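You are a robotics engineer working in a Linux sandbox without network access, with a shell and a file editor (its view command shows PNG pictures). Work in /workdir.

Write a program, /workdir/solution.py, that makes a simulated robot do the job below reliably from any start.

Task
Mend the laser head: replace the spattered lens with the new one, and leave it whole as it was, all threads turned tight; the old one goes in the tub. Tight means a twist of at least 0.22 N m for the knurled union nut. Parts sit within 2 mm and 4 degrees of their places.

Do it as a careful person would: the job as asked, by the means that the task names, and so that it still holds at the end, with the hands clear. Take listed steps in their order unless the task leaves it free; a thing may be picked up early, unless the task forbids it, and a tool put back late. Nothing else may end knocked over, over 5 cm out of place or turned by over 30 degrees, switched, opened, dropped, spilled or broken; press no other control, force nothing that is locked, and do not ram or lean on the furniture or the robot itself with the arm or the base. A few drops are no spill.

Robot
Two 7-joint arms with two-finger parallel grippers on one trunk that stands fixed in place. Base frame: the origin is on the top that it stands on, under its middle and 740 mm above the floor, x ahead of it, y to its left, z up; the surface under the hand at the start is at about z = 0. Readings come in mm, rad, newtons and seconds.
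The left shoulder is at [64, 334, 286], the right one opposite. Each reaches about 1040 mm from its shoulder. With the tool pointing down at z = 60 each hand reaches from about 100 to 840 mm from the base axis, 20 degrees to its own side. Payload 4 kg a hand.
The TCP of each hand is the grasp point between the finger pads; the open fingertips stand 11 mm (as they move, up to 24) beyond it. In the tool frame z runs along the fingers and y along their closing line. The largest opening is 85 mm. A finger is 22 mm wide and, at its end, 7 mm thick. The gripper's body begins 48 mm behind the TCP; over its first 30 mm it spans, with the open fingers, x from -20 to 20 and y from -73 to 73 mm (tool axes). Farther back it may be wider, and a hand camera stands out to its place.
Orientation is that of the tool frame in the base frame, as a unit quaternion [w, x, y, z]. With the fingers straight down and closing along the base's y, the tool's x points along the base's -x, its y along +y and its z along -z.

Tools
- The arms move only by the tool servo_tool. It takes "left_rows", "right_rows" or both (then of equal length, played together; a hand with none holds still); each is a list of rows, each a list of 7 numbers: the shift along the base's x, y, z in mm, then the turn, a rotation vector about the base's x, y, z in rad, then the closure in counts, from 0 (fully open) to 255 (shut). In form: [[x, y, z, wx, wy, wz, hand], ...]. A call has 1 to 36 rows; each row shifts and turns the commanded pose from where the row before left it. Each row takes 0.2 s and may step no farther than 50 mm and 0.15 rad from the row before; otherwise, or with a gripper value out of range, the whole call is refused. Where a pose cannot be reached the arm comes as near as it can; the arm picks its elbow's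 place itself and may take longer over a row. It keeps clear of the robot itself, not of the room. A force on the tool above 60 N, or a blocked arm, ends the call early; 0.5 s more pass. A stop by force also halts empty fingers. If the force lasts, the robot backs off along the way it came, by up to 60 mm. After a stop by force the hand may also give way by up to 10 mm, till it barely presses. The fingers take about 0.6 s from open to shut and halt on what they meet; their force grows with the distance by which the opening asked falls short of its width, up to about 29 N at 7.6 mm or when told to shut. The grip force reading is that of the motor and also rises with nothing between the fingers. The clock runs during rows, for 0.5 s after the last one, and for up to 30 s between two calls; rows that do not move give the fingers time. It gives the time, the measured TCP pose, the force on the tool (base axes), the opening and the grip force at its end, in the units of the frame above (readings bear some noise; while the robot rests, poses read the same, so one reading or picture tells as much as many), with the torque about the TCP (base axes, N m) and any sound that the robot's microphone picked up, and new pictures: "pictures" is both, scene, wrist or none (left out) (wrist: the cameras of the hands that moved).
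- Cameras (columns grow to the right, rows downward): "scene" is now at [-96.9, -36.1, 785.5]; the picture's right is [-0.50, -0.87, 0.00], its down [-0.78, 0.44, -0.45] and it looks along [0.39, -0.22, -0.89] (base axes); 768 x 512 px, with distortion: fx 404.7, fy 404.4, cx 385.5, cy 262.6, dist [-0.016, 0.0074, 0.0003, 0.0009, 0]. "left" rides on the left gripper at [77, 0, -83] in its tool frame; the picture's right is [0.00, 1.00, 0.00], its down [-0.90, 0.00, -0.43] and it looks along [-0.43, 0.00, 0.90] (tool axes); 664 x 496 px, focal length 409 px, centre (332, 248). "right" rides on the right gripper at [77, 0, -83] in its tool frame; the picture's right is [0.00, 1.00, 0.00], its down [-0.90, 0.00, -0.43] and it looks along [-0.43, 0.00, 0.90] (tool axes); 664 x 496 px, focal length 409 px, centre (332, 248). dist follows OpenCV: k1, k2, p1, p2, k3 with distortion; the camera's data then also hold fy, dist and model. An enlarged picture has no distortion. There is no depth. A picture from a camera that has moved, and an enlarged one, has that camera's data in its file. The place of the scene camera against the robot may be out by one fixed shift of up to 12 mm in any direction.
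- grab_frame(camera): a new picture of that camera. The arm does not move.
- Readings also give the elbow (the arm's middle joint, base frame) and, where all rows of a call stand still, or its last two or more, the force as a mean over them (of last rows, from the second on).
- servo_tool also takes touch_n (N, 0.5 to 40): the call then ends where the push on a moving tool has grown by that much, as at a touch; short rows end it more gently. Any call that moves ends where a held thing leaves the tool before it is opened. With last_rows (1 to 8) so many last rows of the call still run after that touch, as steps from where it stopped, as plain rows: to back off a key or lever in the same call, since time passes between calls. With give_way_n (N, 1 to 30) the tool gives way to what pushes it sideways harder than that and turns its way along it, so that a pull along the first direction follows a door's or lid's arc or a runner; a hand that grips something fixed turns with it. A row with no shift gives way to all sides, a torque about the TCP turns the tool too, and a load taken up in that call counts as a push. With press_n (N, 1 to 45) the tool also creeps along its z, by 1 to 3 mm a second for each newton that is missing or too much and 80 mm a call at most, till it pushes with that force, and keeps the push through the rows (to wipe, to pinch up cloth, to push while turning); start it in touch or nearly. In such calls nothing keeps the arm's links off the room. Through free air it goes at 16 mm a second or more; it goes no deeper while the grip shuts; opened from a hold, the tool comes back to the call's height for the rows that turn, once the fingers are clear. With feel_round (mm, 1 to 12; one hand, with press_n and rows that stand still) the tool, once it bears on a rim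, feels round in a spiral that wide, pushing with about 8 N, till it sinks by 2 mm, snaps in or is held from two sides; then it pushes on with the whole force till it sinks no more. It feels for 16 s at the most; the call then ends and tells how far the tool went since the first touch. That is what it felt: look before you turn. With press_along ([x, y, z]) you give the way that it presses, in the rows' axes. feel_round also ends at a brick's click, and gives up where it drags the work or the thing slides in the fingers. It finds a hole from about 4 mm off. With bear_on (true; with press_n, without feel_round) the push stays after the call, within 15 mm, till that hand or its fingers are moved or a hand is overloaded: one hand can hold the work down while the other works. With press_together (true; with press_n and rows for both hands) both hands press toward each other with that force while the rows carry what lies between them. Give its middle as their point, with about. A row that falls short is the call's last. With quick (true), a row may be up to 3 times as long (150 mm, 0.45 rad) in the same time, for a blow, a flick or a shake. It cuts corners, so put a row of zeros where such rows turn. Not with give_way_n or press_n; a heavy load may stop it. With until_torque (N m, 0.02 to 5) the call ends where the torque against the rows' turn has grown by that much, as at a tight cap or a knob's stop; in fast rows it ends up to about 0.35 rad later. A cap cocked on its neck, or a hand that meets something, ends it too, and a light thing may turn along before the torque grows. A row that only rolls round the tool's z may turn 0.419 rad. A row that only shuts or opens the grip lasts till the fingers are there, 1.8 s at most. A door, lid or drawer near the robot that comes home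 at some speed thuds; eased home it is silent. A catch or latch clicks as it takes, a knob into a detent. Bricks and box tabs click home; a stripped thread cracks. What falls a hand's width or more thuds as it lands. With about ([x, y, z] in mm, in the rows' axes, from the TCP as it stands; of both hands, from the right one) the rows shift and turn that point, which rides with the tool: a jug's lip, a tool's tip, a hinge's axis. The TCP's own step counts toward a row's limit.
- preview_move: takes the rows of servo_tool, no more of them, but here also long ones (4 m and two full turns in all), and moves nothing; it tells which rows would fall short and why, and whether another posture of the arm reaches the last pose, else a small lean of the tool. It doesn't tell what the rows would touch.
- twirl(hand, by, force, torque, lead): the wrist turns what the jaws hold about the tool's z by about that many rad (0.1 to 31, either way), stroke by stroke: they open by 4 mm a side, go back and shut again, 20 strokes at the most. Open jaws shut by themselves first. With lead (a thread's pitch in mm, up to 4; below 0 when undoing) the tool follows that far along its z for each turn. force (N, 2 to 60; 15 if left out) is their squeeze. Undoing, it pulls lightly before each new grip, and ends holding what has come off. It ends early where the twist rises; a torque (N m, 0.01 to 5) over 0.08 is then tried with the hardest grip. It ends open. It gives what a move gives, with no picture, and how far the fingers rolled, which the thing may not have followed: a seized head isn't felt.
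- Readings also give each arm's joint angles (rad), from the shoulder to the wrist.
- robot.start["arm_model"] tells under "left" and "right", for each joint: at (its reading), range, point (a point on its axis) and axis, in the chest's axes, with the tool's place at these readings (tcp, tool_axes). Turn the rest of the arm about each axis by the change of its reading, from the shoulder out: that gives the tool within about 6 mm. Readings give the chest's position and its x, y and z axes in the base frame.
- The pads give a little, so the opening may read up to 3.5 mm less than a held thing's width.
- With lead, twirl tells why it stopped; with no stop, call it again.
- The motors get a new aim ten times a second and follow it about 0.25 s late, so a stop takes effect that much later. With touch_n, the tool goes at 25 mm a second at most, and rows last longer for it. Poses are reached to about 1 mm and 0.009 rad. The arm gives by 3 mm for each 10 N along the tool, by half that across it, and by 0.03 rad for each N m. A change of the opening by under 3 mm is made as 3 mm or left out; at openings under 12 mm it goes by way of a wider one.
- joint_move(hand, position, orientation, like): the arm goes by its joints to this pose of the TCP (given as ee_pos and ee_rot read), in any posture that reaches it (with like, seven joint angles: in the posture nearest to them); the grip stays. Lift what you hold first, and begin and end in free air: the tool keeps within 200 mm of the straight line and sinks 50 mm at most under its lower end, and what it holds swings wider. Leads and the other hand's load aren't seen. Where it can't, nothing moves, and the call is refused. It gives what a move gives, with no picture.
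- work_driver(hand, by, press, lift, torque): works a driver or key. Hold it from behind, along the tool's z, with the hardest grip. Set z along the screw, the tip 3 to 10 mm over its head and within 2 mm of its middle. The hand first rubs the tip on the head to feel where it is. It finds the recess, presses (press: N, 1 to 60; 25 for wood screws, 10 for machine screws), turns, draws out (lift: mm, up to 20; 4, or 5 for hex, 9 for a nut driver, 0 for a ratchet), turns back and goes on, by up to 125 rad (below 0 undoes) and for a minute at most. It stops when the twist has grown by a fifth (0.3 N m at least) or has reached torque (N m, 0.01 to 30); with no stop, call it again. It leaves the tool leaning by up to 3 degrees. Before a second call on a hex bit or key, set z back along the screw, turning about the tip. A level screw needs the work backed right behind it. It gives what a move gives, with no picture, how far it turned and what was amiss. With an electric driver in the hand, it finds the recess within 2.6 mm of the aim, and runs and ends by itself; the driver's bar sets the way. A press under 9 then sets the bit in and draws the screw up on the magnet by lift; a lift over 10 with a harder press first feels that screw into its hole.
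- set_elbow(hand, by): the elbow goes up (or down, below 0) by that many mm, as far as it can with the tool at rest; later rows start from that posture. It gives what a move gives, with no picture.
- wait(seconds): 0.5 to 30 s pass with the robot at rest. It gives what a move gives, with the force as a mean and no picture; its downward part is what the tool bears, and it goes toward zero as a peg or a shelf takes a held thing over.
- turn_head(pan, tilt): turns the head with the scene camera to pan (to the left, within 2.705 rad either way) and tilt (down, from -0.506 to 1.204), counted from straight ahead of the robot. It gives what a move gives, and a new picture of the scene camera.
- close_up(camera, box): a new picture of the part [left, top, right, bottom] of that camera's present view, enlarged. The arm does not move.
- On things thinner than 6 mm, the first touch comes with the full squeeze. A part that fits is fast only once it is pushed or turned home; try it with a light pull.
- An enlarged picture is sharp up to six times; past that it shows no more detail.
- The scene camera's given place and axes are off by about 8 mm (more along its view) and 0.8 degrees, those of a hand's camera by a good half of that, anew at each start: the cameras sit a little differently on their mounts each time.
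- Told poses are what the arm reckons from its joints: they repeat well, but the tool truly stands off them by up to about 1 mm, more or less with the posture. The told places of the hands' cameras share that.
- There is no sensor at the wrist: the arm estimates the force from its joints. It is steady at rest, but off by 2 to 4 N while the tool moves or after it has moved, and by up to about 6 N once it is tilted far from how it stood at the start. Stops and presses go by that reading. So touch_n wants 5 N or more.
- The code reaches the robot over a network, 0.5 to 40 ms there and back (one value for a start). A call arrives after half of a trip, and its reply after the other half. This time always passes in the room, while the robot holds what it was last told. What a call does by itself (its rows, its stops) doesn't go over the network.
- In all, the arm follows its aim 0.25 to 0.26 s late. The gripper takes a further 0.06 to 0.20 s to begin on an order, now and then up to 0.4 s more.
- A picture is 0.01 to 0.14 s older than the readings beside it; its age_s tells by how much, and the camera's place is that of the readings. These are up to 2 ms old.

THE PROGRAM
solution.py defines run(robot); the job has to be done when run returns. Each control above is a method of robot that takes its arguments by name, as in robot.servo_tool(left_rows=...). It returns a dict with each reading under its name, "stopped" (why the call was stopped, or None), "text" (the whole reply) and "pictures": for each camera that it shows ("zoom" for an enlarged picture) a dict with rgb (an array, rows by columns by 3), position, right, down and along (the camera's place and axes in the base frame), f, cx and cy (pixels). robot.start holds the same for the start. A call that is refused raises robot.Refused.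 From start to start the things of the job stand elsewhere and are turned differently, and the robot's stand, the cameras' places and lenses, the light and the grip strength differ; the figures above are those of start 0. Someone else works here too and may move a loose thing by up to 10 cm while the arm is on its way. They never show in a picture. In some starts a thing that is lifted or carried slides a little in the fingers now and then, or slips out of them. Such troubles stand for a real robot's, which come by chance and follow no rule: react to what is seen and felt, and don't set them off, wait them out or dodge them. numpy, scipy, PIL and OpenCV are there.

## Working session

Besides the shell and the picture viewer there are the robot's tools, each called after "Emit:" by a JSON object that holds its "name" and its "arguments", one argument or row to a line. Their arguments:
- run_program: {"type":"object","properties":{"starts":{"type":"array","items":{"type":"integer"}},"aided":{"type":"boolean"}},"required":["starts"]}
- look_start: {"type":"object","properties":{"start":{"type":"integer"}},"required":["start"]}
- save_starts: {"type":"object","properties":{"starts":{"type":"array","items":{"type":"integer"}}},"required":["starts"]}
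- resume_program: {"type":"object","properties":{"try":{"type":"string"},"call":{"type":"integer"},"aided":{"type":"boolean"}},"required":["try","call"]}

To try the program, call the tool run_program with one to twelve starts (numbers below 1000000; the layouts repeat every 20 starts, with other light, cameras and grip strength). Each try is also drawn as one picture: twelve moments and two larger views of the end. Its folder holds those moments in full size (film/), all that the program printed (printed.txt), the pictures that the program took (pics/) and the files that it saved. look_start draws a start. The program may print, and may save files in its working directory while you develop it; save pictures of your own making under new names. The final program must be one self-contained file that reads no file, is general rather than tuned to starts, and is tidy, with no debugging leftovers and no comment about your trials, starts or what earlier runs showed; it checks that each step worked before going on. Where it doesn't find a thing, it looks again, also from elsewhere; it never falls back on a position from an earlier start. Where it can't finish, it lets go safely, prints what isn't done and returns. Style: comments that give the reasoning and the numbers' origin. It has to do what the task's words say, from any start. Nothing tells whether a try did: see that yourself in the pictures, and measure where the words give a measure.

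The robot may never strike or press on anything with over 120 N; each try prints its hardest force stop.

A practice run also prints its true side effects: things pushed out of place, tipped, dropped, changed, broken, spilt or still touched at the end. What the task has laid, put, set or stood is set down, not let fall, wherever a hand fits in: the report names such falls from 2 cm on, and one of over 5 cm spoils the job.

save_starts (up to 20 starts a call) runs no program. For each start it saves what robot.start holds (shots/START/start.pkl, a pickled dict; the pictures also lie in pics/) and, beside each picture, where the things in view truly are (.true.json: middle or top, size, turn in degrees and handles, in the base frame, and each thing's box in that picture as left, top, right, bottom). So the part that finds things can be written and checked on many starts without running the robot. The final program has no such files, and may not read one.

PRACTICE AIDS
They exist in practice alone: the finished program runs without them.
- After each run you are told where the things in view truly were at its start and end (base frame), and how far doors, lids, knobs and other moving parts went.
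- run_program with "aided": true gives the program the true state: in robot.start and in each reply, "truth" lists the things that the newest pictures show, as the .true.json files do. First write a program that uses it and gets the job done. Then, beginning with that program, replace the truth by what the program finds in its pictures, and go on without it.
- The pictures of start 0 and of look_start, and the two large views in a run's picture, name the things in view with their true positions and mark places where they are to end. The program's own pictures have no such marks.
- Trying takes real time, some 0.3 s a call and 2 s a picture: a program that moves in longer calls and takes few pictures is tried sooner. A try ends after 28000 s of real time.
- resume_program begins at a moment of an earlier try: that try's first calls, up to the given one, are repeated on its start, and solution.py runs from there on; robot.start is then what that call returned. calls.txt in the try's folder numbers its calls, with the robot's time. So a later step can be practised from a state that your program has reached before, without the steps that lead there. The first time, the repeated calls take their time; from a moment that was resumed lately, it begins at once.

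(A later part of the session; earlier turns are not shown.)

```bash
cd /workdir; cat src/a_head.py src/b_vision.py src/c_find.py
```

```text
"""Mend the laser head: nut off, nozzle off, spattered lens into the tub, new lens in, nozzle on, nut tight.

Lengths are in mm, angles in rad, forces in N, and places in the base frame, unless said otherwise.
"""
from collections import namedtuple
from contextlib import suppress
from itertools import product

import cv2
import numpy as np
from scipy.optimize import least_squares
from scipy.spatial.transform import Rotation

UP = np.array([0.0, 0.0, 1.0])


class Setback(Exception):
    """One attempt went wrong; the step can be tried again."""


class Slip(Setback):
    """The part in the fingers has left them."""

    def __init__(self, part):
        super().__init__(f"the {part.name} slipped out of the fingers")
        self.part = part


class Trouble(Exception):
    """A step could not be done, though it was tried again."""


# ---------------------------------------------------------------- geometry

def turn(vector):
    return Rotation.from_rotvec(vector).as_matrix()


def turn_of(matrix):
    return Rotation.from_matrix(matrix).as_rotvec()


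def unit(v):
    v = np.asarray(v, float)
    return v / np.maximum(np.linalg.norm(v, axis=-1, keepdims=True), 1e-12)


def norm(v):
    return float(np.linalg.norm(v))


def wrap(angle):
    return (angle + np.pi) % (2 * np.pi) - np.pi


def at(place, z):
    return np.array([place[0], place[1], z], float)


def angle_between(a, b):
    return float(np.arctan2(norm(np.cross(a, b)), np.dot(a, b)))


def swing(a, b):
    """The shortest turn that takes direction a to direction b, as a rotation vector."""
    about = np.cross(a, b)
    if norm(about) < 1e-9:
        about = np.cross(a, [0.6, 0.8, 0.0] if abs(a[2]) > 0.5 else UP)
    return unit(about) * angle_between(a, b)


class Pose(namedtuple("Pose", "foot axis")):
    """Where a round part is: the middle of its underside, and the direction from there to its top."""

    @property
    def axes(self):
        return turn(swing(UP, self.axis))

    @property
    def tilt(self):
        return angle_between(self.axis, UP)

    def point(self, height):
        return self.foot + height * self.axis

    def lifted(self, by):
        return Pose(self.foot + by * UP, self.axis)

    def changed(self, step):
        """Shifted by step[:3] and leant by step[3:]."""
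        return Pose(self.foot + step[:3], unit(self.axes @ [step[3], step[4], 1.0]))

    def seen_from(self, origin, axes):
        return Pose(axes.T @ (self.foot - origin), axes.T @ self.axis)

    def carried_by(self, origin, axes):
        return Pose(origin + axes @ self.foot, axes @ self.axis)


# ---------------------------------------------------------------- the parts' shapes

class Shape:
    """A solid of revolution, given by its outline: (radius, height, stuff of the face up to the next point)."""

    def __init__(self, *outlines):
        faces = [(a, b) for line in outlines for a, b in zip(line, line[1:])]
        self.r0, self.z0, self.r1, self.z1 = np.array([[*a[:2], *b[:2]] for a, b in faces], float).T
        self.stuff = np.array([a[2] for a, _ in faces] + ["air"])
        self.rings = sorted({p[:2] for line in outlines for p in line if p[0] > 0})
        self.radius, self.height = self.r0.max(), self.z0.max()

    def cast(self, eye, rays):
        """For each ray from the eye (in the shape's own axes): how far it gets, and the face it meets (-1: none)."""
        flat = self.z0 == self.z1
        slope = (self.r1 - self.r0) / np.where(flat, 1.0, self.z1 - self.z0)
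        dx, dy, dz = rays.T[:, :, None]
        r_eye = self.r0 + slope * (eye[2] - self.z0)
        a = dx ** 2 + dy ** 2 - (slope * dz) ** 2
        b = eye[0] * dx + eye[1] * dy - r_eye * slope * dz
        c = eye[0] ** 2 + eye[1] ** 2 - r_eye ** 2
        with np.errstate(all="ignore"):
            t = (self.z0 - eye[2]) / dz
            r = np.hypot(eye[0] + t * dx, eye[1] + t * dy)
            reach = np.where(flat & (t > 0) & ((r - self.r0) * (r - self.r1) <= 0), t, np.inf)
            for sign in (-1, 1):
                t = (-b + sign * np.sqrt(b * b - a * c)) / a
                z = eye[2] + t * dz
                reach = np.where(~flat & (t > 0) & (t < reach) & ((z - self.z0) * (z - self.z1) <= 0), t, reach)
        nearest = reach.min(axis=1)
        return nearest, np.where(np.isfinite(nearest), reach.argmin(axis=1), -1)

    def points(self, pose, spacing=8.0):
        """Points all over its surface."""
        count = int(max(self.height, self.radius) / spacing) + 2
        r, z = (np.linspace(a, b, count).reshape(-1, 1) for a, b in ((self.r0, self.r1), (self.z0, self.z1)))
        a = np.linspace(0, 2 * np.pi, int(2 * np.pi * self.radius / spacing), endpoint=False)
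        return pose.foot + np.stack([r * np.cos(a), r * np.sin(a), z + 0 * a], -1).reshape(-1, 3) @ pose.axes.T

    def resting(self, spot, axis):
        """Its pose with its axis this way, its middle over the spot and its lowest point on it."""
        lowest = min(z * axis[2] - r * norm(axis[:2]) for r, z in self.rings)
        return Pose(at(spot - axis * self.height / 2, spot[2] - lowest), axis)

    def lines(self, eye, spacing):
        """Points, with their tangents, on all rims and on the flanks' outlines as seen from the eye."""
        points, tangents = [], []
        for r, z in self.rings:
            a = np.linspace(0, 2 * np.pi, max(16, int(2 * np.pi * r / spacing)), endpoint=False)
            points.append(np.c_[r * np.cos(a), r * np.sin(a), np.full(len(a), z)])
            tangents.append(np.c_[-np.sin(a), np.cos(a), 0 * a])
        for r0, z0, r1, z1 in zip(self.r0, self.z0, self.r1, self.z1):
            count = int(abs(z1 - z0) / spacing)
            grazing = (r0 + (r1 - r0) * (eye[2] - z0) / (z1 - z0)) / max(norm(eye[:2]), 1e-6) if count else 1
            if abs(grazing) < 1:
                for a in np.arctan2(eye[1], eye[0]) + np.arccos(grazing) * np.array([-1, 1]):
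                    ends = np.array([[r * np.cos(a), r * np.sin(a), z] for r, z in ((r0, z0), (r1, z1))])
                    points.append(ends[0] + np.outer((np.arange(count) + 0.5) / count, ends[1] - ends[0]))
                    tangents.append(np.tile(unit(ends[1] - ends[0]), (count, 1)))
        return np.vstack(points), np.vstack(tangents)


def raised(outline, by):
    return [(r, z + by, stuff) for r, z, stuff in outline]


# The outlines are measured in enlarged pictures of the parts.
LENS_OUTLINE = [(0, 7.2, "glass"), (13.1, 7.2, "blue"), (13.1, 14, "blue"), (14.1, 15, "blue"), (17.45, 15, "blue"),
                (17.95, 14.5, "blue"), (17.95, 0.6, "blue"), (17.35, 0, "blue"), (14.1, 0, "blue"), (13.1, 1, "blue"),
                (13.1, 4, "glass"), (0, 4, "")]
NOZZLE_OUTLINE = [(0, 70, "hollow"), (1.8, 70, "hollow"), (1.8, 84, "copper"), (4, 84, "copper"),
                  (10.65, 60.2, "copper"), (10.35, 55.5, "steel"), (10.9, 55, "steel"), (10.9, 17.6, "brass"),
                  (17.92, 17.6, "brass"), (17.92, 6, "brass"), (12.5, 6, "brass"), (12.5, 0, "brass"),
                  (7.6, 0, "bore"), (7.6, 17, "bore"), (0, 17, "")]
NUT_OUTLINE = [(12, 32, "hollow"), (12, 34.3, "dark"), (13, 35, "dark"), (26.2, 35, "dark"), (26.7, 1.6, "dark"),
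               (25, 0, "dark"), (22, 0, "hollow"), (22, 32, "hollow"), (12, 32, "")]
NECK_OUTLINE = [(0, 97, "window"), (11.9, 97, "window"), (11.9, 99, "steel"), (18.5, 99, "steel"),
                (18.5, 101, "steel"), (19.7, 102, "steel"), (22, 102, "steel"), (22, 90, "steel"), (0, 90, "")]


# ---------------------------------------------------------------- pictures

USUAL_GREEN = np.float32([95, 130, 105])


def ramp(x, low, high):
    return np.clip((x - low) / (high - low), 0, 1)


def camera_axes(picture):
    return np.array([picture["right"], picture["down"], picture["along"]], float).T


def bench_colour(picture):
    """The bench's green as this camera shows it in this light."""
    pixels = picture["rgb"][::4, ::4].reshape(-1, 3).astype(np.float32)
    green = pixels[(pixels[:, 1] > 1.15 * pixels[:, 0]) & (pixels[:, 1] > 1.04 * pixels[:, 2])]
    return np.median(green, axis=0) if len(green) > 500 else USUAL_GREEN


class View:
    """A picture with its camera's place and axes (columns: right, down, along)."""

    def __init__(self, picture, eye, axes, bench, hidden=()):
        self.eye, self.axes, self.f = eye, axes, picture["f"]
        self.centre = np.array([picture["cx"], picture["cy"]]) - 0.5    # counted from the first pixel's middle
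        self.rgb = cv2.GaussianBlur(picture["rgb"].astype(np.float32), (0, 0), 0.7)
        self.bench = bench
        self.clear = np.ones(self.rgb.shape[:2], np.uint8)
        for corners in hidden:
            ahead = corners[(corners - eye) @ axes[:, 2] > 5]
            cv2.fillConvexPoly(self.clear, cv2.convexHull(self.project(ahead).astype(np.int32)), 0)
        self.maps = {}

    def project(self, points):
        d = (np.asarray(points) - self.eye) @ self.axes
        return self.centre + self.f * d[..., :2] / np.maximum(d[..., 2:], 1e-3)

    def rays(self, pixels):
        d = (np.asarray(pixels, float) - self.centre) / self.f
        return unit(np.concatenate([d, np.ones_like(d[..., :1])], axis=-1) @ self.axes.T)

    def on_level(self, pixels, z):
        rays = self.rays(pixels)
        return self.eye + rays * (z - self.eye[2]) / np.minimum(rays[..., 2:], -1e-3)

    def scale(self, points):
        """Pixels to the mm at these points."""
        return self.f / np.maximum((np.asarray(points) - self.eye) @ self.axes[:, 2], 1e-3)

    @staticmethod
    def sample(image, pixels):
        pixels = np.clip(pixels, -9999, 9999).astype(np.float32)
        pixels = pixels if pixels.ndim == 3 else pixels[:, None]
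        return cv2.remap(image, pixels[..., 0], pixels[..., 1], cv2.INTER_LINEAR, borderValue=0)

    def shows(self, pixels):
        """Which of these pixels lie in the picture and are not behind the fingers."""
        return self.sample(self.clear, pixels).reshape(pixels.shape[:-1]) > 0

    def like(self, stuff):
        """How much each pixel has this stuff's colour, 0 to 1; None for stuff without a colour of its own.

        The colours are first scaled so that the bench has its usual green, which takes out light and cast.
        """
        if stuff not in self.maps:
            r, g, b = np.moveaxis(self.rgb * (USUAL_GREEN / self.bench), 2, 0)
            top = np.maximum(np.maximum(r, g), b) + 8
            green = g - (r + b) / 2
            tests = {
                "bench": lambda: ramp((g - np.maximum(r, b)) / top, 0.04, 0.10) * ramp(green, 9, 15),
                "blue": lambda: ramp((b - g) / top, 0.17, 0.33) * ramp((b - r) / top, 0.2, 0.4),
                "window": lambda: ramp(r, 90, 50),
                "hollow": lambda: ramp(top, 60, 30),
                "red": lambda: ramp((r - g) / top, 0.25, 0.4) * ramp((g - b) / top, 0.11, 0.05),
                "copper": lambda: ramp((r - g) / top, 0.18, 0.32) * ramp((g - b) / top, 0.05, 0.13),
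                "brass": lambda: ramp((np.minimum(r, g) - b) / top, 0.17, 0.33) * ramp((r - g) / top, 0.42, 0.3),
                "dark": lambda: ramp(top, 150, 115) * ramp(green, 19, 9) * ramp(abs(r - b) / top, 0.3, 0.18),
            }
            self.maps[stuff] = tests[stuff]().astype(np.float32) if stuff in tests else None
        return self.maps[stuff]


def meet(view, shape, pose, pixels):
    """How far the rays of these pixels get, and which faces of the shape they meet."""
    return shape.cast(pose.axes.T @ (view.eye - pose.foot), view.rays(pixels) @ pose.axes)


Edges = namedtuple("Edges", "points normals targets tried")


def find_edges(view, shape, pose, reach, screens=()):
    """Look across each visible border between two stuffs, up to reach mm either way, for where it truly is."""
    points, tangents = shape.lines(pose.axes.T @ (view.eye - pose.foot), 1.5)
    world = pose.foot + points @ pose.axes.T
    pixels = view.project(world)
    normals = unit((view.project(world + 0.1 * tangents @ pose.axes.T) - pixels)[:, ::-1] * [1, -1])
    across = normals * view.scale(world)[:, None]    # one mm across the border, in pixels
    distance = np.linalg.norm(world - view.eye, axis=1)
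    (far_a, face_a), (far_b, face_b) = (meet(view, shape, pose, pixels + s * across) for s in (-0.1, 0.1))
    stuff_a, stuff_b = shape.stuff[face_a], shape.stuff[face_b]
    keep = (stuff_a != stuff_b) & (np.minimum(far_a, far_b) > distance - 3)
    keep &= view.shows(pixels - 1.5 * across) & view.shows(pixels + 1.5 * across)
    for other in screens:
        for s in (-2, 2):
            keep &= meet(view, *other, pixels + s * across)[0] > distance
    coloured = [s for s in set(shape.stuff) if view.like(s) is not None]
    keep &= np.isin(stuff_a, coloured) | np.isin(stuff_b, coloured)
    points, pixels, normals, across, stuff_a, stuff_b = (
        v[keep] for v in (points, pixels, normals, across, stuff_a, stuff_b))
    if not len(points):
        return Edges(points, normals, pixels, 0)
    grain = 1 / view.scale(pose.foot)    # one pixel, in mm
    reach = max(reach, 1.5 * grain)
    step = max(0.06, reach / 30)
    half = int(np.ceil(max(0.8, reach / 4, 2 * grain) / step))
    offsets = np.arange(-int(reach / step) - half, int(reach / step) + half + 1) * step
    track = pixels[:, None] + offsets[None, :, None] * across[:, None]
    seen = view.shows(track)

    def rise(signal, width):
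        """Mean after less mean before, for each offset within reach."""
        total = np.cumsum(signal, axis=1) - signal / 2
        part = lambda k: total[:, half + k:total.shape[1] - half + k]
        return (part(width) - 2 * part(0) + part(-width)) / width

    colours, width = view.sample(view.rgb, track), min(half, max(1, int(max(0.2, grain) / step)))
    steep = np.linalg.norm(rise(colours, width), axis=2)
    # Dark grey against steel or shadow shows only as a step in the light, of a tenth or so.
    contrast = steep / (np.linalg.norm(colours[:, half:-half], axis=2) + 30)
    score = 0.45 * ((stuff_a == "dark") | (stuff_b == "dark"))[:, None] * ramp(contrast, 0.03, 0.12)
    for stuff in coloured:
        side = (stuff_b == stuff).astype(float) - (stuff_a == stuff)
        score = score + side[:, None] * rise(view.sample(view.like(stuff), track), half)
    score = score * (seen[:, :-2 * half] & seen[:, 2 * half:])
    inner = offsets[half:-half]
    best = (score * (1 - 0.3 * (inner / reach) ** 2)).argmax(axis=1)
    good = score.max(axis=1) > 0.3
    # The colour maps are not linear in the light, so the steepest change of the colour itself sets the place.
    steep = steep * (abs(inner - inner[best][:, None]) <= max(0.4, 2 * width * step))
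    weight = np.maximum(steep - 0.6 * steep.max(axis=1, keepdims=True), 0) + 1e-9
    found = (weight * inner).sum(axis=1) / weight.sum(axis=1)
    return Edges(points[good], normals[good], (pixels + found[:, None] * across)[good], len(points))


def misfit(view, pose, edges):
    """How far, in mm, the shape's borders lie from those found."""
    world = pose.foot + edges.points @ pose.axes.T
    return ((view.project(world) - edges.targets) * edges.normals).sum(axis=1) / view.scale(world)


FREE = np.array([30, 30, 10, 0.4, 0.4])          # how far a fit may stray from its guess: x, y, z, two leans
STANDING = np.array([30, 30, 0.02, 1e-4, 1e-4])


def fit(view, shape, guess, freedom=FREE, reach=6.0, screens=()):
    """The pose that lays the shape's borders on the picture's, and the share of them that then agree."""
    step, pose, agree = np.zeros(5), guess, 0.0
    for span in [reach] + [s for s in (6.0, 4.0, 2.5, 1.5, 1.0, 0.7) if s <= reach]:
        edges = find_edges(view, shape, pose, span, screens)
        if len(edges.points) < 12:
            return pose, 0.0
        spread = max(span / 5, 0.4 / view.scale(pose.foot))
        # Height and lean show only in small differences, so they stay near the guess until the rest is close.
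        scale = freedom * [1, 1, *[min(1, 1 / span ** 2)] * 3]
        for _ in range(4):
            base = misfit(view, guess.changed(step), edges)
            slopes = np.array([misfit(view, guess.changed(step + 1e-4 * e), edges) - base for e in np.eye(5)]).T / 1e-4
            weight = 0.2 / (spread ** 2 + base ** 2)    # neighbouring points err alike: five count as one
            step = step - np.linalg.solve(slopes.T @ (weight[:, None] * slopes) + np.diag(scale ** -2),
                                          slopes.T @ (weight * base) + step / scale ** 2)
        pose = guess.changed(step)
        agree = (abs(misfit(view, pose, edges)) < max(0.5, 0.8 / view.scale(pose.foot))).sum() / max(edges.tried, 40)
    return pose, agree


def coverage(view, shape, pose, screens=()):
    """How well the picture's colours fill the shape and end with it: their overlap over their union."""
    middle = pose.point((shape.height + shape.z0.min()) / 2)
    size = (np.hypot(shape.radius, (shape.height - shape.z0.min()) / 2) + 4) * view.scale(middle)
    steps = np.linspace(-size, size, 28)
    pixels = view.project(middle) + np.stack(np.meshgrid(steps, steps), axis=-1).reshape(-1, 2)
    reach, face = meet(view, shape, pose, pixels)
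    seen = view.shows(pixels)
    for other in screens:
        seen &= meet(view, *other, pixels)[0] >= np.minimum(reach, norm(middle - view.eye))
    stuff = shape.stuff[face]
    both = either = hidden = 0.0
    for name in set(shape.stuff) & {"blue", "copper", "brass", "dark", "window"}:
        wanted, found = stuff == name, view.sample(view.like(name), pixels)[:, 0]
        both += found[seen & wanted].sum()
        either += (seen & wanted).sum() + found[seen & (face < 0)].sum() / 2
        hidden += (~seen & wanted).sum()
    return both / max(either, hidden / 2, 1)


def spots(view, stuff, radius, level):
    """The middles, in pixels, of patches of this stuff with about this radius, the plainest first."""
    size = radius * view.scale(view.on_level(np.array(view.clear.shape[::-1]) / 2, level))
    shrink = min(1.0, 6 / size)
    patch = cv2.resize(view.like(stuff) * view.clear, None, fx=shrink, fy=shrink, interpolation=cv2.INTER_AREA)
    patch = cv2.morphologyEx(patch, cv2.MORPH_CLOSE, cv2.getStructuringElement(cv2.MORPH_ELLIPSE, (9, 9)))    # rings
    patch = cv2.GaussianBlur(patch, (0, 0), 0.7 * size * shrink) - cv2.GaussianBlur(patch, (0, 0), 1.6 * size * shrink)
    rows, columns = np.nonzero((patch == cv2.dilate(patch, np.ones((7, 7)))) & (patch > 0.06))
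    order = np.argsort(-patch[rows, columns])[:12]
    return (np.c_[columns, rows][order] + 0.5) / shrink - 0.5


Sighting = namedtuple("Sighting", "sure pose")


def best_sighting(sightings):
    return max(sightings, key=lambda found: found.sure, default=Sighting(0.0, None))


class Part:
    """A loose round part: how it looks, how it is gripped, and where it was last seen."""

    outline = None
    seat = None      # height of its underside on the whole head
    colour = None    # the stuff by which it is picked out,
    patch = None     # and the height and radius of that stuff on it
    width = None     # the opening that the fingers read on it
    tip = None       # height of the fingertips over its underside, in a square grip
    waist = None     # height of the pads' middle in a leant grip
    lean = 0.8       # the most that the fingers can lean on it as it stands, with the camera clear of the bench
    sag = 0.0        # how far its axis points down when it lies on its side
    ends = (UP,)     # the ways that its axis points when it stands

    def __init__(self, name):
        self.name, self.shape = name, Shape(self.outline)
        # This far behind any grip on it, the fingertips are clear of it.
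        self.depth = max(self.shape.height - self.tip, np.hypot(self.shape.radius, self.shape.height / 2) + 5) + 12
        self.pose = None
        self.seated = False    # whether it sits right on the head

    @property
    def middle(self):
        return self.pose.point(self.shape.height / 2)

    def lying(self, heading):
        """Its axis when it lies on its side with its top toward this heading."""
        return unit([np.cos(heading), np.sin(heading), -np.tan(self.sag)])

    def grasp(self, pose, axes):
        """The TCP's place for gripping it at this pose with the tool turned so."""
        along = -np.dot(axes[:, 2], pose.axis)
        # The pads meet its axis 5 mm behind their tips. Their corners must stay off the end that it may stand on.
        height, spare = self.waist, 4 + 5 * abs(along) + 9 * np.sqrt(max(1 - along ** 2, 0))
        if along > 0.99:
            height = self.tip + 5
        elif abs(along) > 0.4:
            height = max(height, spare) if along > 0 else min(height, self.shape.height - spare)
        return pose.point(height) - (fingertip(self.width) - 5) * axes[:, 2]

    def fit_to(self, view, guess, reach, screens):
        return fit(view, self.shape, guess, FREE, reach, screens)

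    def judge(self, view, guess, reach, screens=()):
        """Fit it near the guess; gives the pose and how well edges and colours bear that out, 0 to 1."""
        pose, agree = self.fit_to(view, guess, reach, screens)
        sure = min(agree, coverage(view, self.shape, pose, screens))
        dbg("judge", self.name, guess.foot, "->", pose.foot, "tilt", np.degrees(pose.tilt), agree, sure)  #D
        return Sighting(sure, pose)

    def sightings(self, view, level, possible, screens):
        """Its poses, resting at about this height, that the picture suggests at pixels where that is possible."""
        axes = [*self.ends, *map(self.lying, np.arange(24) * np.pi / 12)]
        heights = [level + self.shape.resting(np.zeros(3), axis).point(self.patch[0])[2] for axis in axes]
        for pixel in filter(possible, spots(view, self.colour, self.patch[1], heights[0])):
            guesses = [Pose(view.on_level(pixel, z) - self.patch[0] * axis, axis) for z, axis in zip(heights, axes)]
            fill = [coverage(view, self.shape, guess, screens) for guess in guesses]
            for k in {*range(len(self.ends)), *np.argsort(fill)[-2:]}:
                if fill[k] > max(0.25, 0.5 * max(fill)):
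                    yield self.judge(view, guesses[k], 8.0, screens)

    def alike(self, a, b, shift, lean=np.pi):
        """Whether two of its poses differ by less than this, leaving aside which end is which."""
        middles = [pose.point(self.shape.height / 2) for pose in (a, b)]
        return norm(middles[0] - middles[1]) < shift and abs(np.dot(a.axis, b.axis)) >= np.cos(lean)


class Lens(Part):
    outline, seat, colour, patch = LENS_OUTLINE, 99.0, "blue", (8, 18)
    width, tip, waist, lean = 35.4, 5.5, 7.5, 0.6

    def __init__(self, name, clean):
        super().__init__(name)
        self.clean = clean

    def fit_to(self, view, guess, reach, screens):
        """Its two faces differ only in how deep the glass lies, which an enlarged picture shows."""
        pose, agree = super().fit_to(view, guess, reach, screens)
        if self.clean and agree > 0.4 and view.scale(pose.foot) > 3:
            flipped, better = super().fit_to(view, Pose(pose.point(self.shape.height), -pose.axis), 2.5, screens)
            if better > agree + 0.05:
                pose, agree = flipped, better
        return pose, agree if self.has_its_glass(view, pose) else 0.0

    def has_its_glass(self, view, pose):
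        """The new lens's glass is bluish and the spattered one's brown; where none shows, it may be either."""
        pixels = view.project(pose.point(5.5) + np.mgrid[-9:10:2, -9:10:2, 0:1].reshape(3, -1).T @ pose.axes.T)
        pixels = pixels[(self.shape.stuff[meet(view, self.shape, pose, pixels)[1]] == "glass") & view.shows(pixels)]
        if len(pixels) < 12:
            return True
        red, _, blue = np.median(view.sample(view.rgb, pixels)[:, 0], axis=0) * USUAL_GREEN / view.bench
        return (blue > 0.85 * red) == self.clean


class Nozzle(Part):
    outline, seat, colour, patch = NOZZLE_OUTLINE, 108.0, "copper", (66, 10)
    width, tip, waist = 22.0, 26.0, 37.0
    sag = 0.17    # from its collar down to its cone


class Nut(Part):
    outline, seat, colour, patch = NUT_OUTLINE, 96.0, "dark", (17.5, 26.7)
    # The square grip is shallow, so that the nozzle's tip stays clear of the palm as the nut goes over it.
    width, tip, waist = 53.5, 24.0, 17.5
    ends = (UP, -UP)
```

```bash
cd /workdir; cat src/d_arm.py src/e_room.py
```

```text
# ---------------------------------------------------------------- the arms

SHOULDER = np.array([64.0, 334.0, 286.0])    # the left one
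FINGERS_DOWN = np.diag([1.0, -1.0, -1.0])    # the camera's side of the tool toward the base's x
WINDING = 2.4       # the wrist turns this far either way before the elbow has to sink for it
TURN_STEP = 0.14    # a row may turn by 0.15


def tool_axes(heading, along=-UP):
    """The tool with its camera's side toward this heading, then leant so that the fingers point along."""
    return turn(swing(-UP, along)) @ turn(heading * UP) @ FINGERS_DOWN


def heading_of(axes):
    side = turn(swing(axes[:, 2], -UP)) @ axes[:, 0]
    return np.arctan2(side[1], side[0])


def swivelled(place, axes, centre, by):
    """The tool's pose turned about the upright through this point."""
    return centre + turn(by * UP) @ (place - centre), turn(by * UP) @ axes


def fingertip(gap):
    """How far the tips stand beyond the TCP: they swing on 57 mm links, from 11 mm (open) to 24 mm (shut)."""
    return 11 + 57.15 * (np.sqrt(1 - (gap / 114.3 - 0.1) ** 2) - 0.765)


def finger_hulls(gap):
    """Corners, in the tool's axes, of the pads, the fingers' backs, the links and the palm, with a little to spare."""
    y, z = gap / 2, fingertip(gap)
    outlines = ([(11.5, y, z), (11.5, y + 8, z), (11.5, y, z - 39), (11.5, y + 8, z - 39)],
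                [(8, y + 6, z - 8), (8, y + 13, z - 14), (14, y + 20, z - 42), (14, y + 3, z - 42)],
                [(18, y + 4, z - 42), (18, y + 16, z - 42), (20, y + 1, -70), (20, y + 33, z - 56), (20, y + 33, -70)],
                [(22, 0, -47), (22, 25, -47), (22, 0, -70), (22, 25, -70)])
    return [np.array([(sx * a, sy * b, c) for a, b, c in outline for sx in (-1, 1)])
            for outline in outlines for sy in (-1, 1)]


def hand_points(gap):
    """Points all over the hand, in the tool's axes: fingers, palm, wrist and camera."""
    points = [(hull[:, None] + t * (hull[None] - hull[:, None])).reshape(-1, 3)
              for hull in finger_hulls(gap) for t in (0.25, 0.5)]
    ring = np.array([[np.cos(a), np.sin(a), 0] for a in np.arange(20) * np.pi / 10])
    points += [radius * ring + z * UP for radius, z in (
        (20, -48), (42, -78), (48, -110), (50, -150), (60, -220), (65, -270), (70, -320))]
    points += [radius * ring + [82, 0, z] for radius, z in ((0, -61), (20, -66), (32, -85), (32, -105))]
    return np.unique(np.vstack(points).round(), axis=0)


class Arm:
    def __init__(self, robot, side):
        self.robot, self.side = robot, side
        self.sign = 1 if side == "left" else -1
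        self.shoulder = SHOULDER * [1, self.sign, 1]
        self.note(robot.start)
        self.aim, self.closure = (self.place, self.axes), 0
        picture = robot.start["pictures"][side]
        self.camera = self.axes.T @ (picture["position"] - self.place), self.axes.T @ camera_axes(picture)
        self.green = bench_colour(picture)
        self.head = None    # the head's axis as this arm finds it, once its camera is calibrated
        self.load = None    # the part in its fingers,
        self.grip = None    # and that part's pose in the tool's axes

    def note(self, reply):
        def read(name):
            return np.array(reply[f"{self.side}_{name}"], float)
        self.place, self.axes = read("ee_pos"), Rotation.from_quat(read("ee_rot")[[1, 2, 3, 0]]).as_matrix()
        self.force, self.torque, self.gap = read("ft_force"), read("ft_torque"), float(read("finger_gap"))
        self.wrist_turn = -self.sign * read("joint angles")[6]

    @property
    def twist(self):
        """The torque on the tool about the head's axis, in N m."""
        return (self.torque + np.cross(self.place - self.head, self.force) / 1000)[2]

    # Reach and the wrist's winding

    def to_wrist(self, place, axes):
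        return place - 309.5 * axes[:, 2] - self.shoulder

    def reaches(self, place, axes):
        """The elbow folds to 230 mm and stretches to 735 mm; this keeps some way from both."""
        return 243 < norm(self.to_wrist(place, axes)) < 710

    def bearing(self, place, axes):
        return np.arctan2(*self.to_wrist(place, axes)[1::-1])

    def winding(self, place, axes):
        """How far the wrist is turned from its middle, where the camera is on the side away from the shoulder."""
        return wrap(heading_of(axes) - self.bearing(place, axes))

    def wound(self, place, winding):
        """The tool's axes, fingers down, with the wrist turned so far."""
        return tool_axes(self.bearing(place, FINGERS_DOWN) + winding)

    # Moves

    def path(self, stops, step=45.0, turn_step=TURN_STEP):
        """Poses, one for each row, through these stops; the wrist never winds over its ends."""
        place, axes = self.aim
        winding = self.wrist_turn + wrap(self.winding(place, axes) - self.wrist_turn)
        poses = []
        for to, to_axes in stops:
            bearing_change = wrap(self.bearing(to, to_axes) - self.bearing(place, axes))
            twist = wrap(heading_of(to_axes) - heading_of(axes))
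            if abs(twist) > 0.05:
                twist = self.winding(to, to_axes) - winding + bearing_change
            lean, to_lean = swing(-UP, axes[:, 2]), swing(-UP, to_axes[:, 2])
            count = int(max(norm(to - place) / step, (abs(twist) + norm(to_lean - lean)) / turn_step)) + 1
            for t in np.arange(1, count + 1) / count:
                poses.append((place + t * (to - place), turn(lean + t * (to_lean - lean))
                              @ turn((heading_of(axes) + t * twist) * UP) @ FINGERS_DOWN))
            place, axes, winding = to, to_axes, winding + twist - bearing_change
        return poses

    def rows(self, poses):
        """The robot takes each shift to the nearest 0.1 mm; with the places rounded, nothing is lost over the rows."""
        return [[*(b[0].round(1) - a[0].round(1)).tolist(), *turn_of(b[1] @ a[1].T).tolist(), self.closure]
                for a, b in zip([self.aim] + poses, poses)]

    def can_follow(self, stops):
        rows = self.rows(self.path(stops, 150.0, 0.7))
        return "every row is in reach" in self.robot.preview_move(**{self.side + "_rows": rows})["text"]

    def follow(self, poses, **stop_at):
        """Play these poses. Tells whether the touch or torque asked for ended it; other stops are setbacks."""
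        far = norm(poses[-1][0] - self.aim[0]) > 30
        for first in range(0, len(poses), 36):
            batch = poses[first:first + 36]
            reply = self.robot.servo_tool(**{self.side + "_rows": self.rows(batch)}, **stop_at)
            self.note(reply)
            self.aim = batch[-1]
            short = norm(self.place - self.aim[0]) > 8 or norm(turn_of(self.axes @ self.aim[1].T)) > 0.15
            if reply["stopped"] or short:
                self.aim = self.place, self.axes
            if self.load and (self.gap < self.load.width - 6 or "left the tool" in (reply["stopped"] or "")):
                part, self.load = self.load, None
                part.pose = self.grip.carried_by(self.place, self.axes)
                raise Slip(part)
            if reply["stopped"] and stop_at:
                return True
            if reply["stopped"] or short:
                raise Setback(f"the {self.side} arm did not get where it should")
        # After a stop, the arm's own aim and the one kept here differ a little; moves through the air take that out.
        if far and not stop_at:
            place, axes = self.aim
            self.aim = place + 0.3 * (self.place - place), turn(0.3 * turn_of(self.axes @ axes.T)) @ axes
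        return False

    def go(self, place, axes=None, step=45.0, **stop_at):
        return self.follow(self.path([(place, self.aim[1] if axes is None else axes)], step), **stop_at)

    def wind(self, winding):
        self.roll(winding - self.winding(*self.aim))

    def advance(self, by, step=45.0, **stop_at):
        """Move along the fingers."""
        return self.go(self.aim[0] + by * self.aim[1][:, 2], step=step, **stop_at)

    def roll(self, by, rise=0.0, **stop_at):
        """Turn about the tool's own axis, counterclockwise from behind the hand.

        The rows are no longer than other turns: in faster ones the elbow swings out to help the wrist.
        """
        (place, axes), count = self.aim, int(abs(by) / TURN_STEP) + 1
        return self.follow([(place - t * rise * axes[:, 2], axes @ turn(-t * by * UP))
                            for t in np.arange(1, count + 1) / count], **stop_at)

    def swivel(self, by):
        """Turn about the head's axis, counterclockwise from above."""
        count = int(abs(by) / 0.05) + 1
        self.follow([swivelled(*self.aim, self.head, t * by) for t in np.arange(1, count + 1) / count])

    def open_to(self, gap):
        self.closure = int(np.clip(round(255 * (1 - gap / 85)), 0, 255))
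        self.follow([self.aim])

    # Pictures

    def view(self, picture):
        hidden = [self.place + hull @ self.axes.T for hull in finger_hulls(self.gap)]
        return View(picture, self.place + self.axes @ self.camera[0], self.axes @ self.camera[1], self.green, hidden)

    def look(self):
        picture = self.robot.grab_frame(camera=self.side)["pictures"][self.side]
        self.green = bench_colour(picture)
        return dbg_view(self, self.view(picture), picture)  #D
        return self.view(picture)

    def look_at(self, point, radius):
        """An enlarged picture of all within this radius of a point."""
        picture = self.robot.start["pictures"][self.side]
        whole, size = self.view(picture), np.array(picture["rgb"].shape[1::-1])
        half = np.minimum(radius * whole.scale(point) * size / size[1], size / 2)
        middle = np.clip(whole.project(point), half, size - half)
        box = [int(v) for v in (*(middle - half), *(middle + half))]
        picture = self.robot.close_up(camera=self.side, box=box)["pictures"]["zoom"]
        return dbg_view(self, self.view(picture), picture)  #D
        return self.view(picture)


# ---------------------------------------------------------------- the bench

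CELL = 2.0
CORNER = np.array([-100.0, -650.0])    # the map covers all that the arms reach in front of the robot
GRID = np.stack(np.meshgrid(CORNER[0] + CELL * np.arange(450), CORNER[1] + CELL * np.arange(650), indexing="ij"), -1)
FROM_MAST, FROM_ARM = np.linalg.norm(GRID, axis=-1), np.hypot(GRID[..., 0] - SHOULDER[0], abs(GRID[..., 1]) - SHOULDER[1])

# Half length, half width and height of the head's plate, body, side plates and hose fittings.
HEAD_BOXES = [(50, 65, 11), (32, 32, 90), (20, 46, 46), (47, 18, 40)]
TUB_HALF, TUB_RIM, TUB_FLOOR = np.array([52.5, 47.5]), 32.0, 4.0


def cells(points):
    index = np.rint((np.asarray(points)[..., :2] - CORNER) / CELL).astype(int)
    return tuple(np.moveaxis(np.clip(index, 0, np.array(GRID.shape[:2]) - 1), -1, 0))


def disc(radius):
    return cv2.getStructuringElement(cv2.MORPH_ELLIPSE, (2 * round(radius / CELL) + 1,) * 2)


def distance_to(mask):
    return CELL * cv2.distanceTransform((~mask).astype(np.uint8), cv2.DIST_L2, 5)


def in_box(points, middle, heading, half):
    local = (points - middle[:2]) @ turn(heading * UP)[:2, :2]
    return (abs(local) <= half).all(axis=-1)


def from_above(view, stuff, z):
    """The picture's colour map laid out on the bench's grid, at this height."""
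    pixels = view.project(np.dstack([GRID, np.full(GRID.shape[:2], z)]))
    return (view.sample(view.like(stuff), pixels) > 0.5) & view.shows(pixels)


def find_tub(view, near=None):
    """The tub's middle and heading, from its red rim; None unless the picture shows the whole of it."""
    red = cv2.morphologyEx(from_above(view, "red", TUB_RIM).astype(np.uint8), cv2.MORPH_CLOSE, disc(4))
    found = []
    for outline in cv2.findContours(red, cv2.RETR_EXTERNAL, cv2.CHAIN_APPROX_SIMPLE)[0]:
        middle, size, degrees = cv2.minAreaRect((CORNER + CELL * outline[:, 0, ::-1]).astype(np.float32))
        # The near wall's outside shows too, and adds up to 20 mm on the camera's side.
        if 85 < min(size) and max(size) < 128 and cv2.contourArea(outline) * CELL ** 2 > 0.5 * size[0] * size[1]:
            found.append((np.array(middle), np.radians(degrees) + (np.pi / 2 if size[1] > size[0] else 0)))
    near = view.eye if near is None else near
    return min(found, key=lambda tub: norm(tub[0] - near[:2]), default=None)


class Bench:
    """What stands where: bare top, head, tub, leaflet and loose parts, as heights on a grid."""

    def __init__(self, views, head):
        self.head = head
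        self.bare = np.any([from_above(view, "bench", 0.0) for view in views], axis=0)
        self.bare = cv2.morphologyEx(self.bare.astype(np.uint8), cv2.MORPH_CLOSE, disc(3)) > 0    # scratches
        self.tub = None
        # The robot's mast, its foot, and the arms' bases under their shoulders stand on the bench too.
        robot = np.select([FROM_MAST < 42, FROM_MAST < 60, FROM_ARM < 70], [270.0, 40.0, 270.0])
        self.fixed = np.max([self.leaflet(), self.head_heights(), robot], axis=0)

    def head_heights(self):
        near = np.linalg.norm(GRID - self.head[:2], axis=-1) < 85
        heading = min(np.radians(np.arange(0, 180, 2)),
                      key=lambda h: self.bare[near][in_box(GRID[near], self.head, h, HEAD_BOXES[0][:2])].sum())
        neck = 102 * (np.linalg.norm(GRID - self.head[:2], axis=-1) < 23)
        return np.max([neck] + [box[2] * in_box(GRID, self.head, heading, box[:2]) for box in HEAD_BOXES], axis=0)

    def leaflet(self):
        """The leaflet leans back from its foot, 265 mm up in 150; its foot is the longest straight end of the green."""
        large = cv2.morphologyEx((~self.bare).astype(np.uint8), cv2.MORPH_OPEN, disc(70)) > 0
        offset = GRID - self.head[:2]
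        border = offset[large & (distance_to(self.bare) <= CELL) & (np.linalg.norm(offset, axis=-1) < 450)]
        lines = []
        for heading in np.radians(np.arange(-50, 51)):
            back = np.array([np.cos(heading), np.sin(heading)])
            votes, depths = np.histogram(border @ back, np.arange(60, 360, 2))
            votes = np.convolve(votes, [1, 1, 1], "same")
            lines.append((votes.max(), depths[votes.argmax()], heading))
        votes, depth, heading = max(lines)
        dbg("leaflet", votes, depth, np.degrees(heading))  #D
        if votes * CELL < 100:
            return 270.0 * large
        behind = offset @ [np.cos(heading), np.sin(heading)] - depth
        return np.clip(10 + behind * 265 / 150, 0, 270) * ~self.bare

    def heights(self, parts):
        top = self.fixed.astype(np.float32)
        if self.tub:
            walls = in_box(GRID, *self.tub, TUB_HALF) & ~in_box(GRID, *self.tub, TUB_HALF - 5)
            top = np.maximum(top, TUB_RIM * walls + TUB_FLOOR * (in_box(GRID, *self.tub, TUB_HALF) & ~walls))
        for part in parts:
            points = part.shape.points(part.pose, CELL)
            np.maximum.at(top, cells(points), points[:, 2])
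        return top.astype(np.float32)


class Room:
    """Tells how far a hand keeps from all that stands on the bench."""

    def __init__(self, heights):
        self.heights = heights
        self.layers = []
        for margin in (2, 4, 6, 10, 14, 20):
            grown = cv2.dilate(heights, disc(margin))
            self.layers.append((margin, grown + np.where(grown > 12, margin, 1.0)))

    def clearance(self, points):
        index = cells(points)
        return max([margin for margin, top in self.layers if (points[:, 2] >= top[index]).all()], default=0)
```

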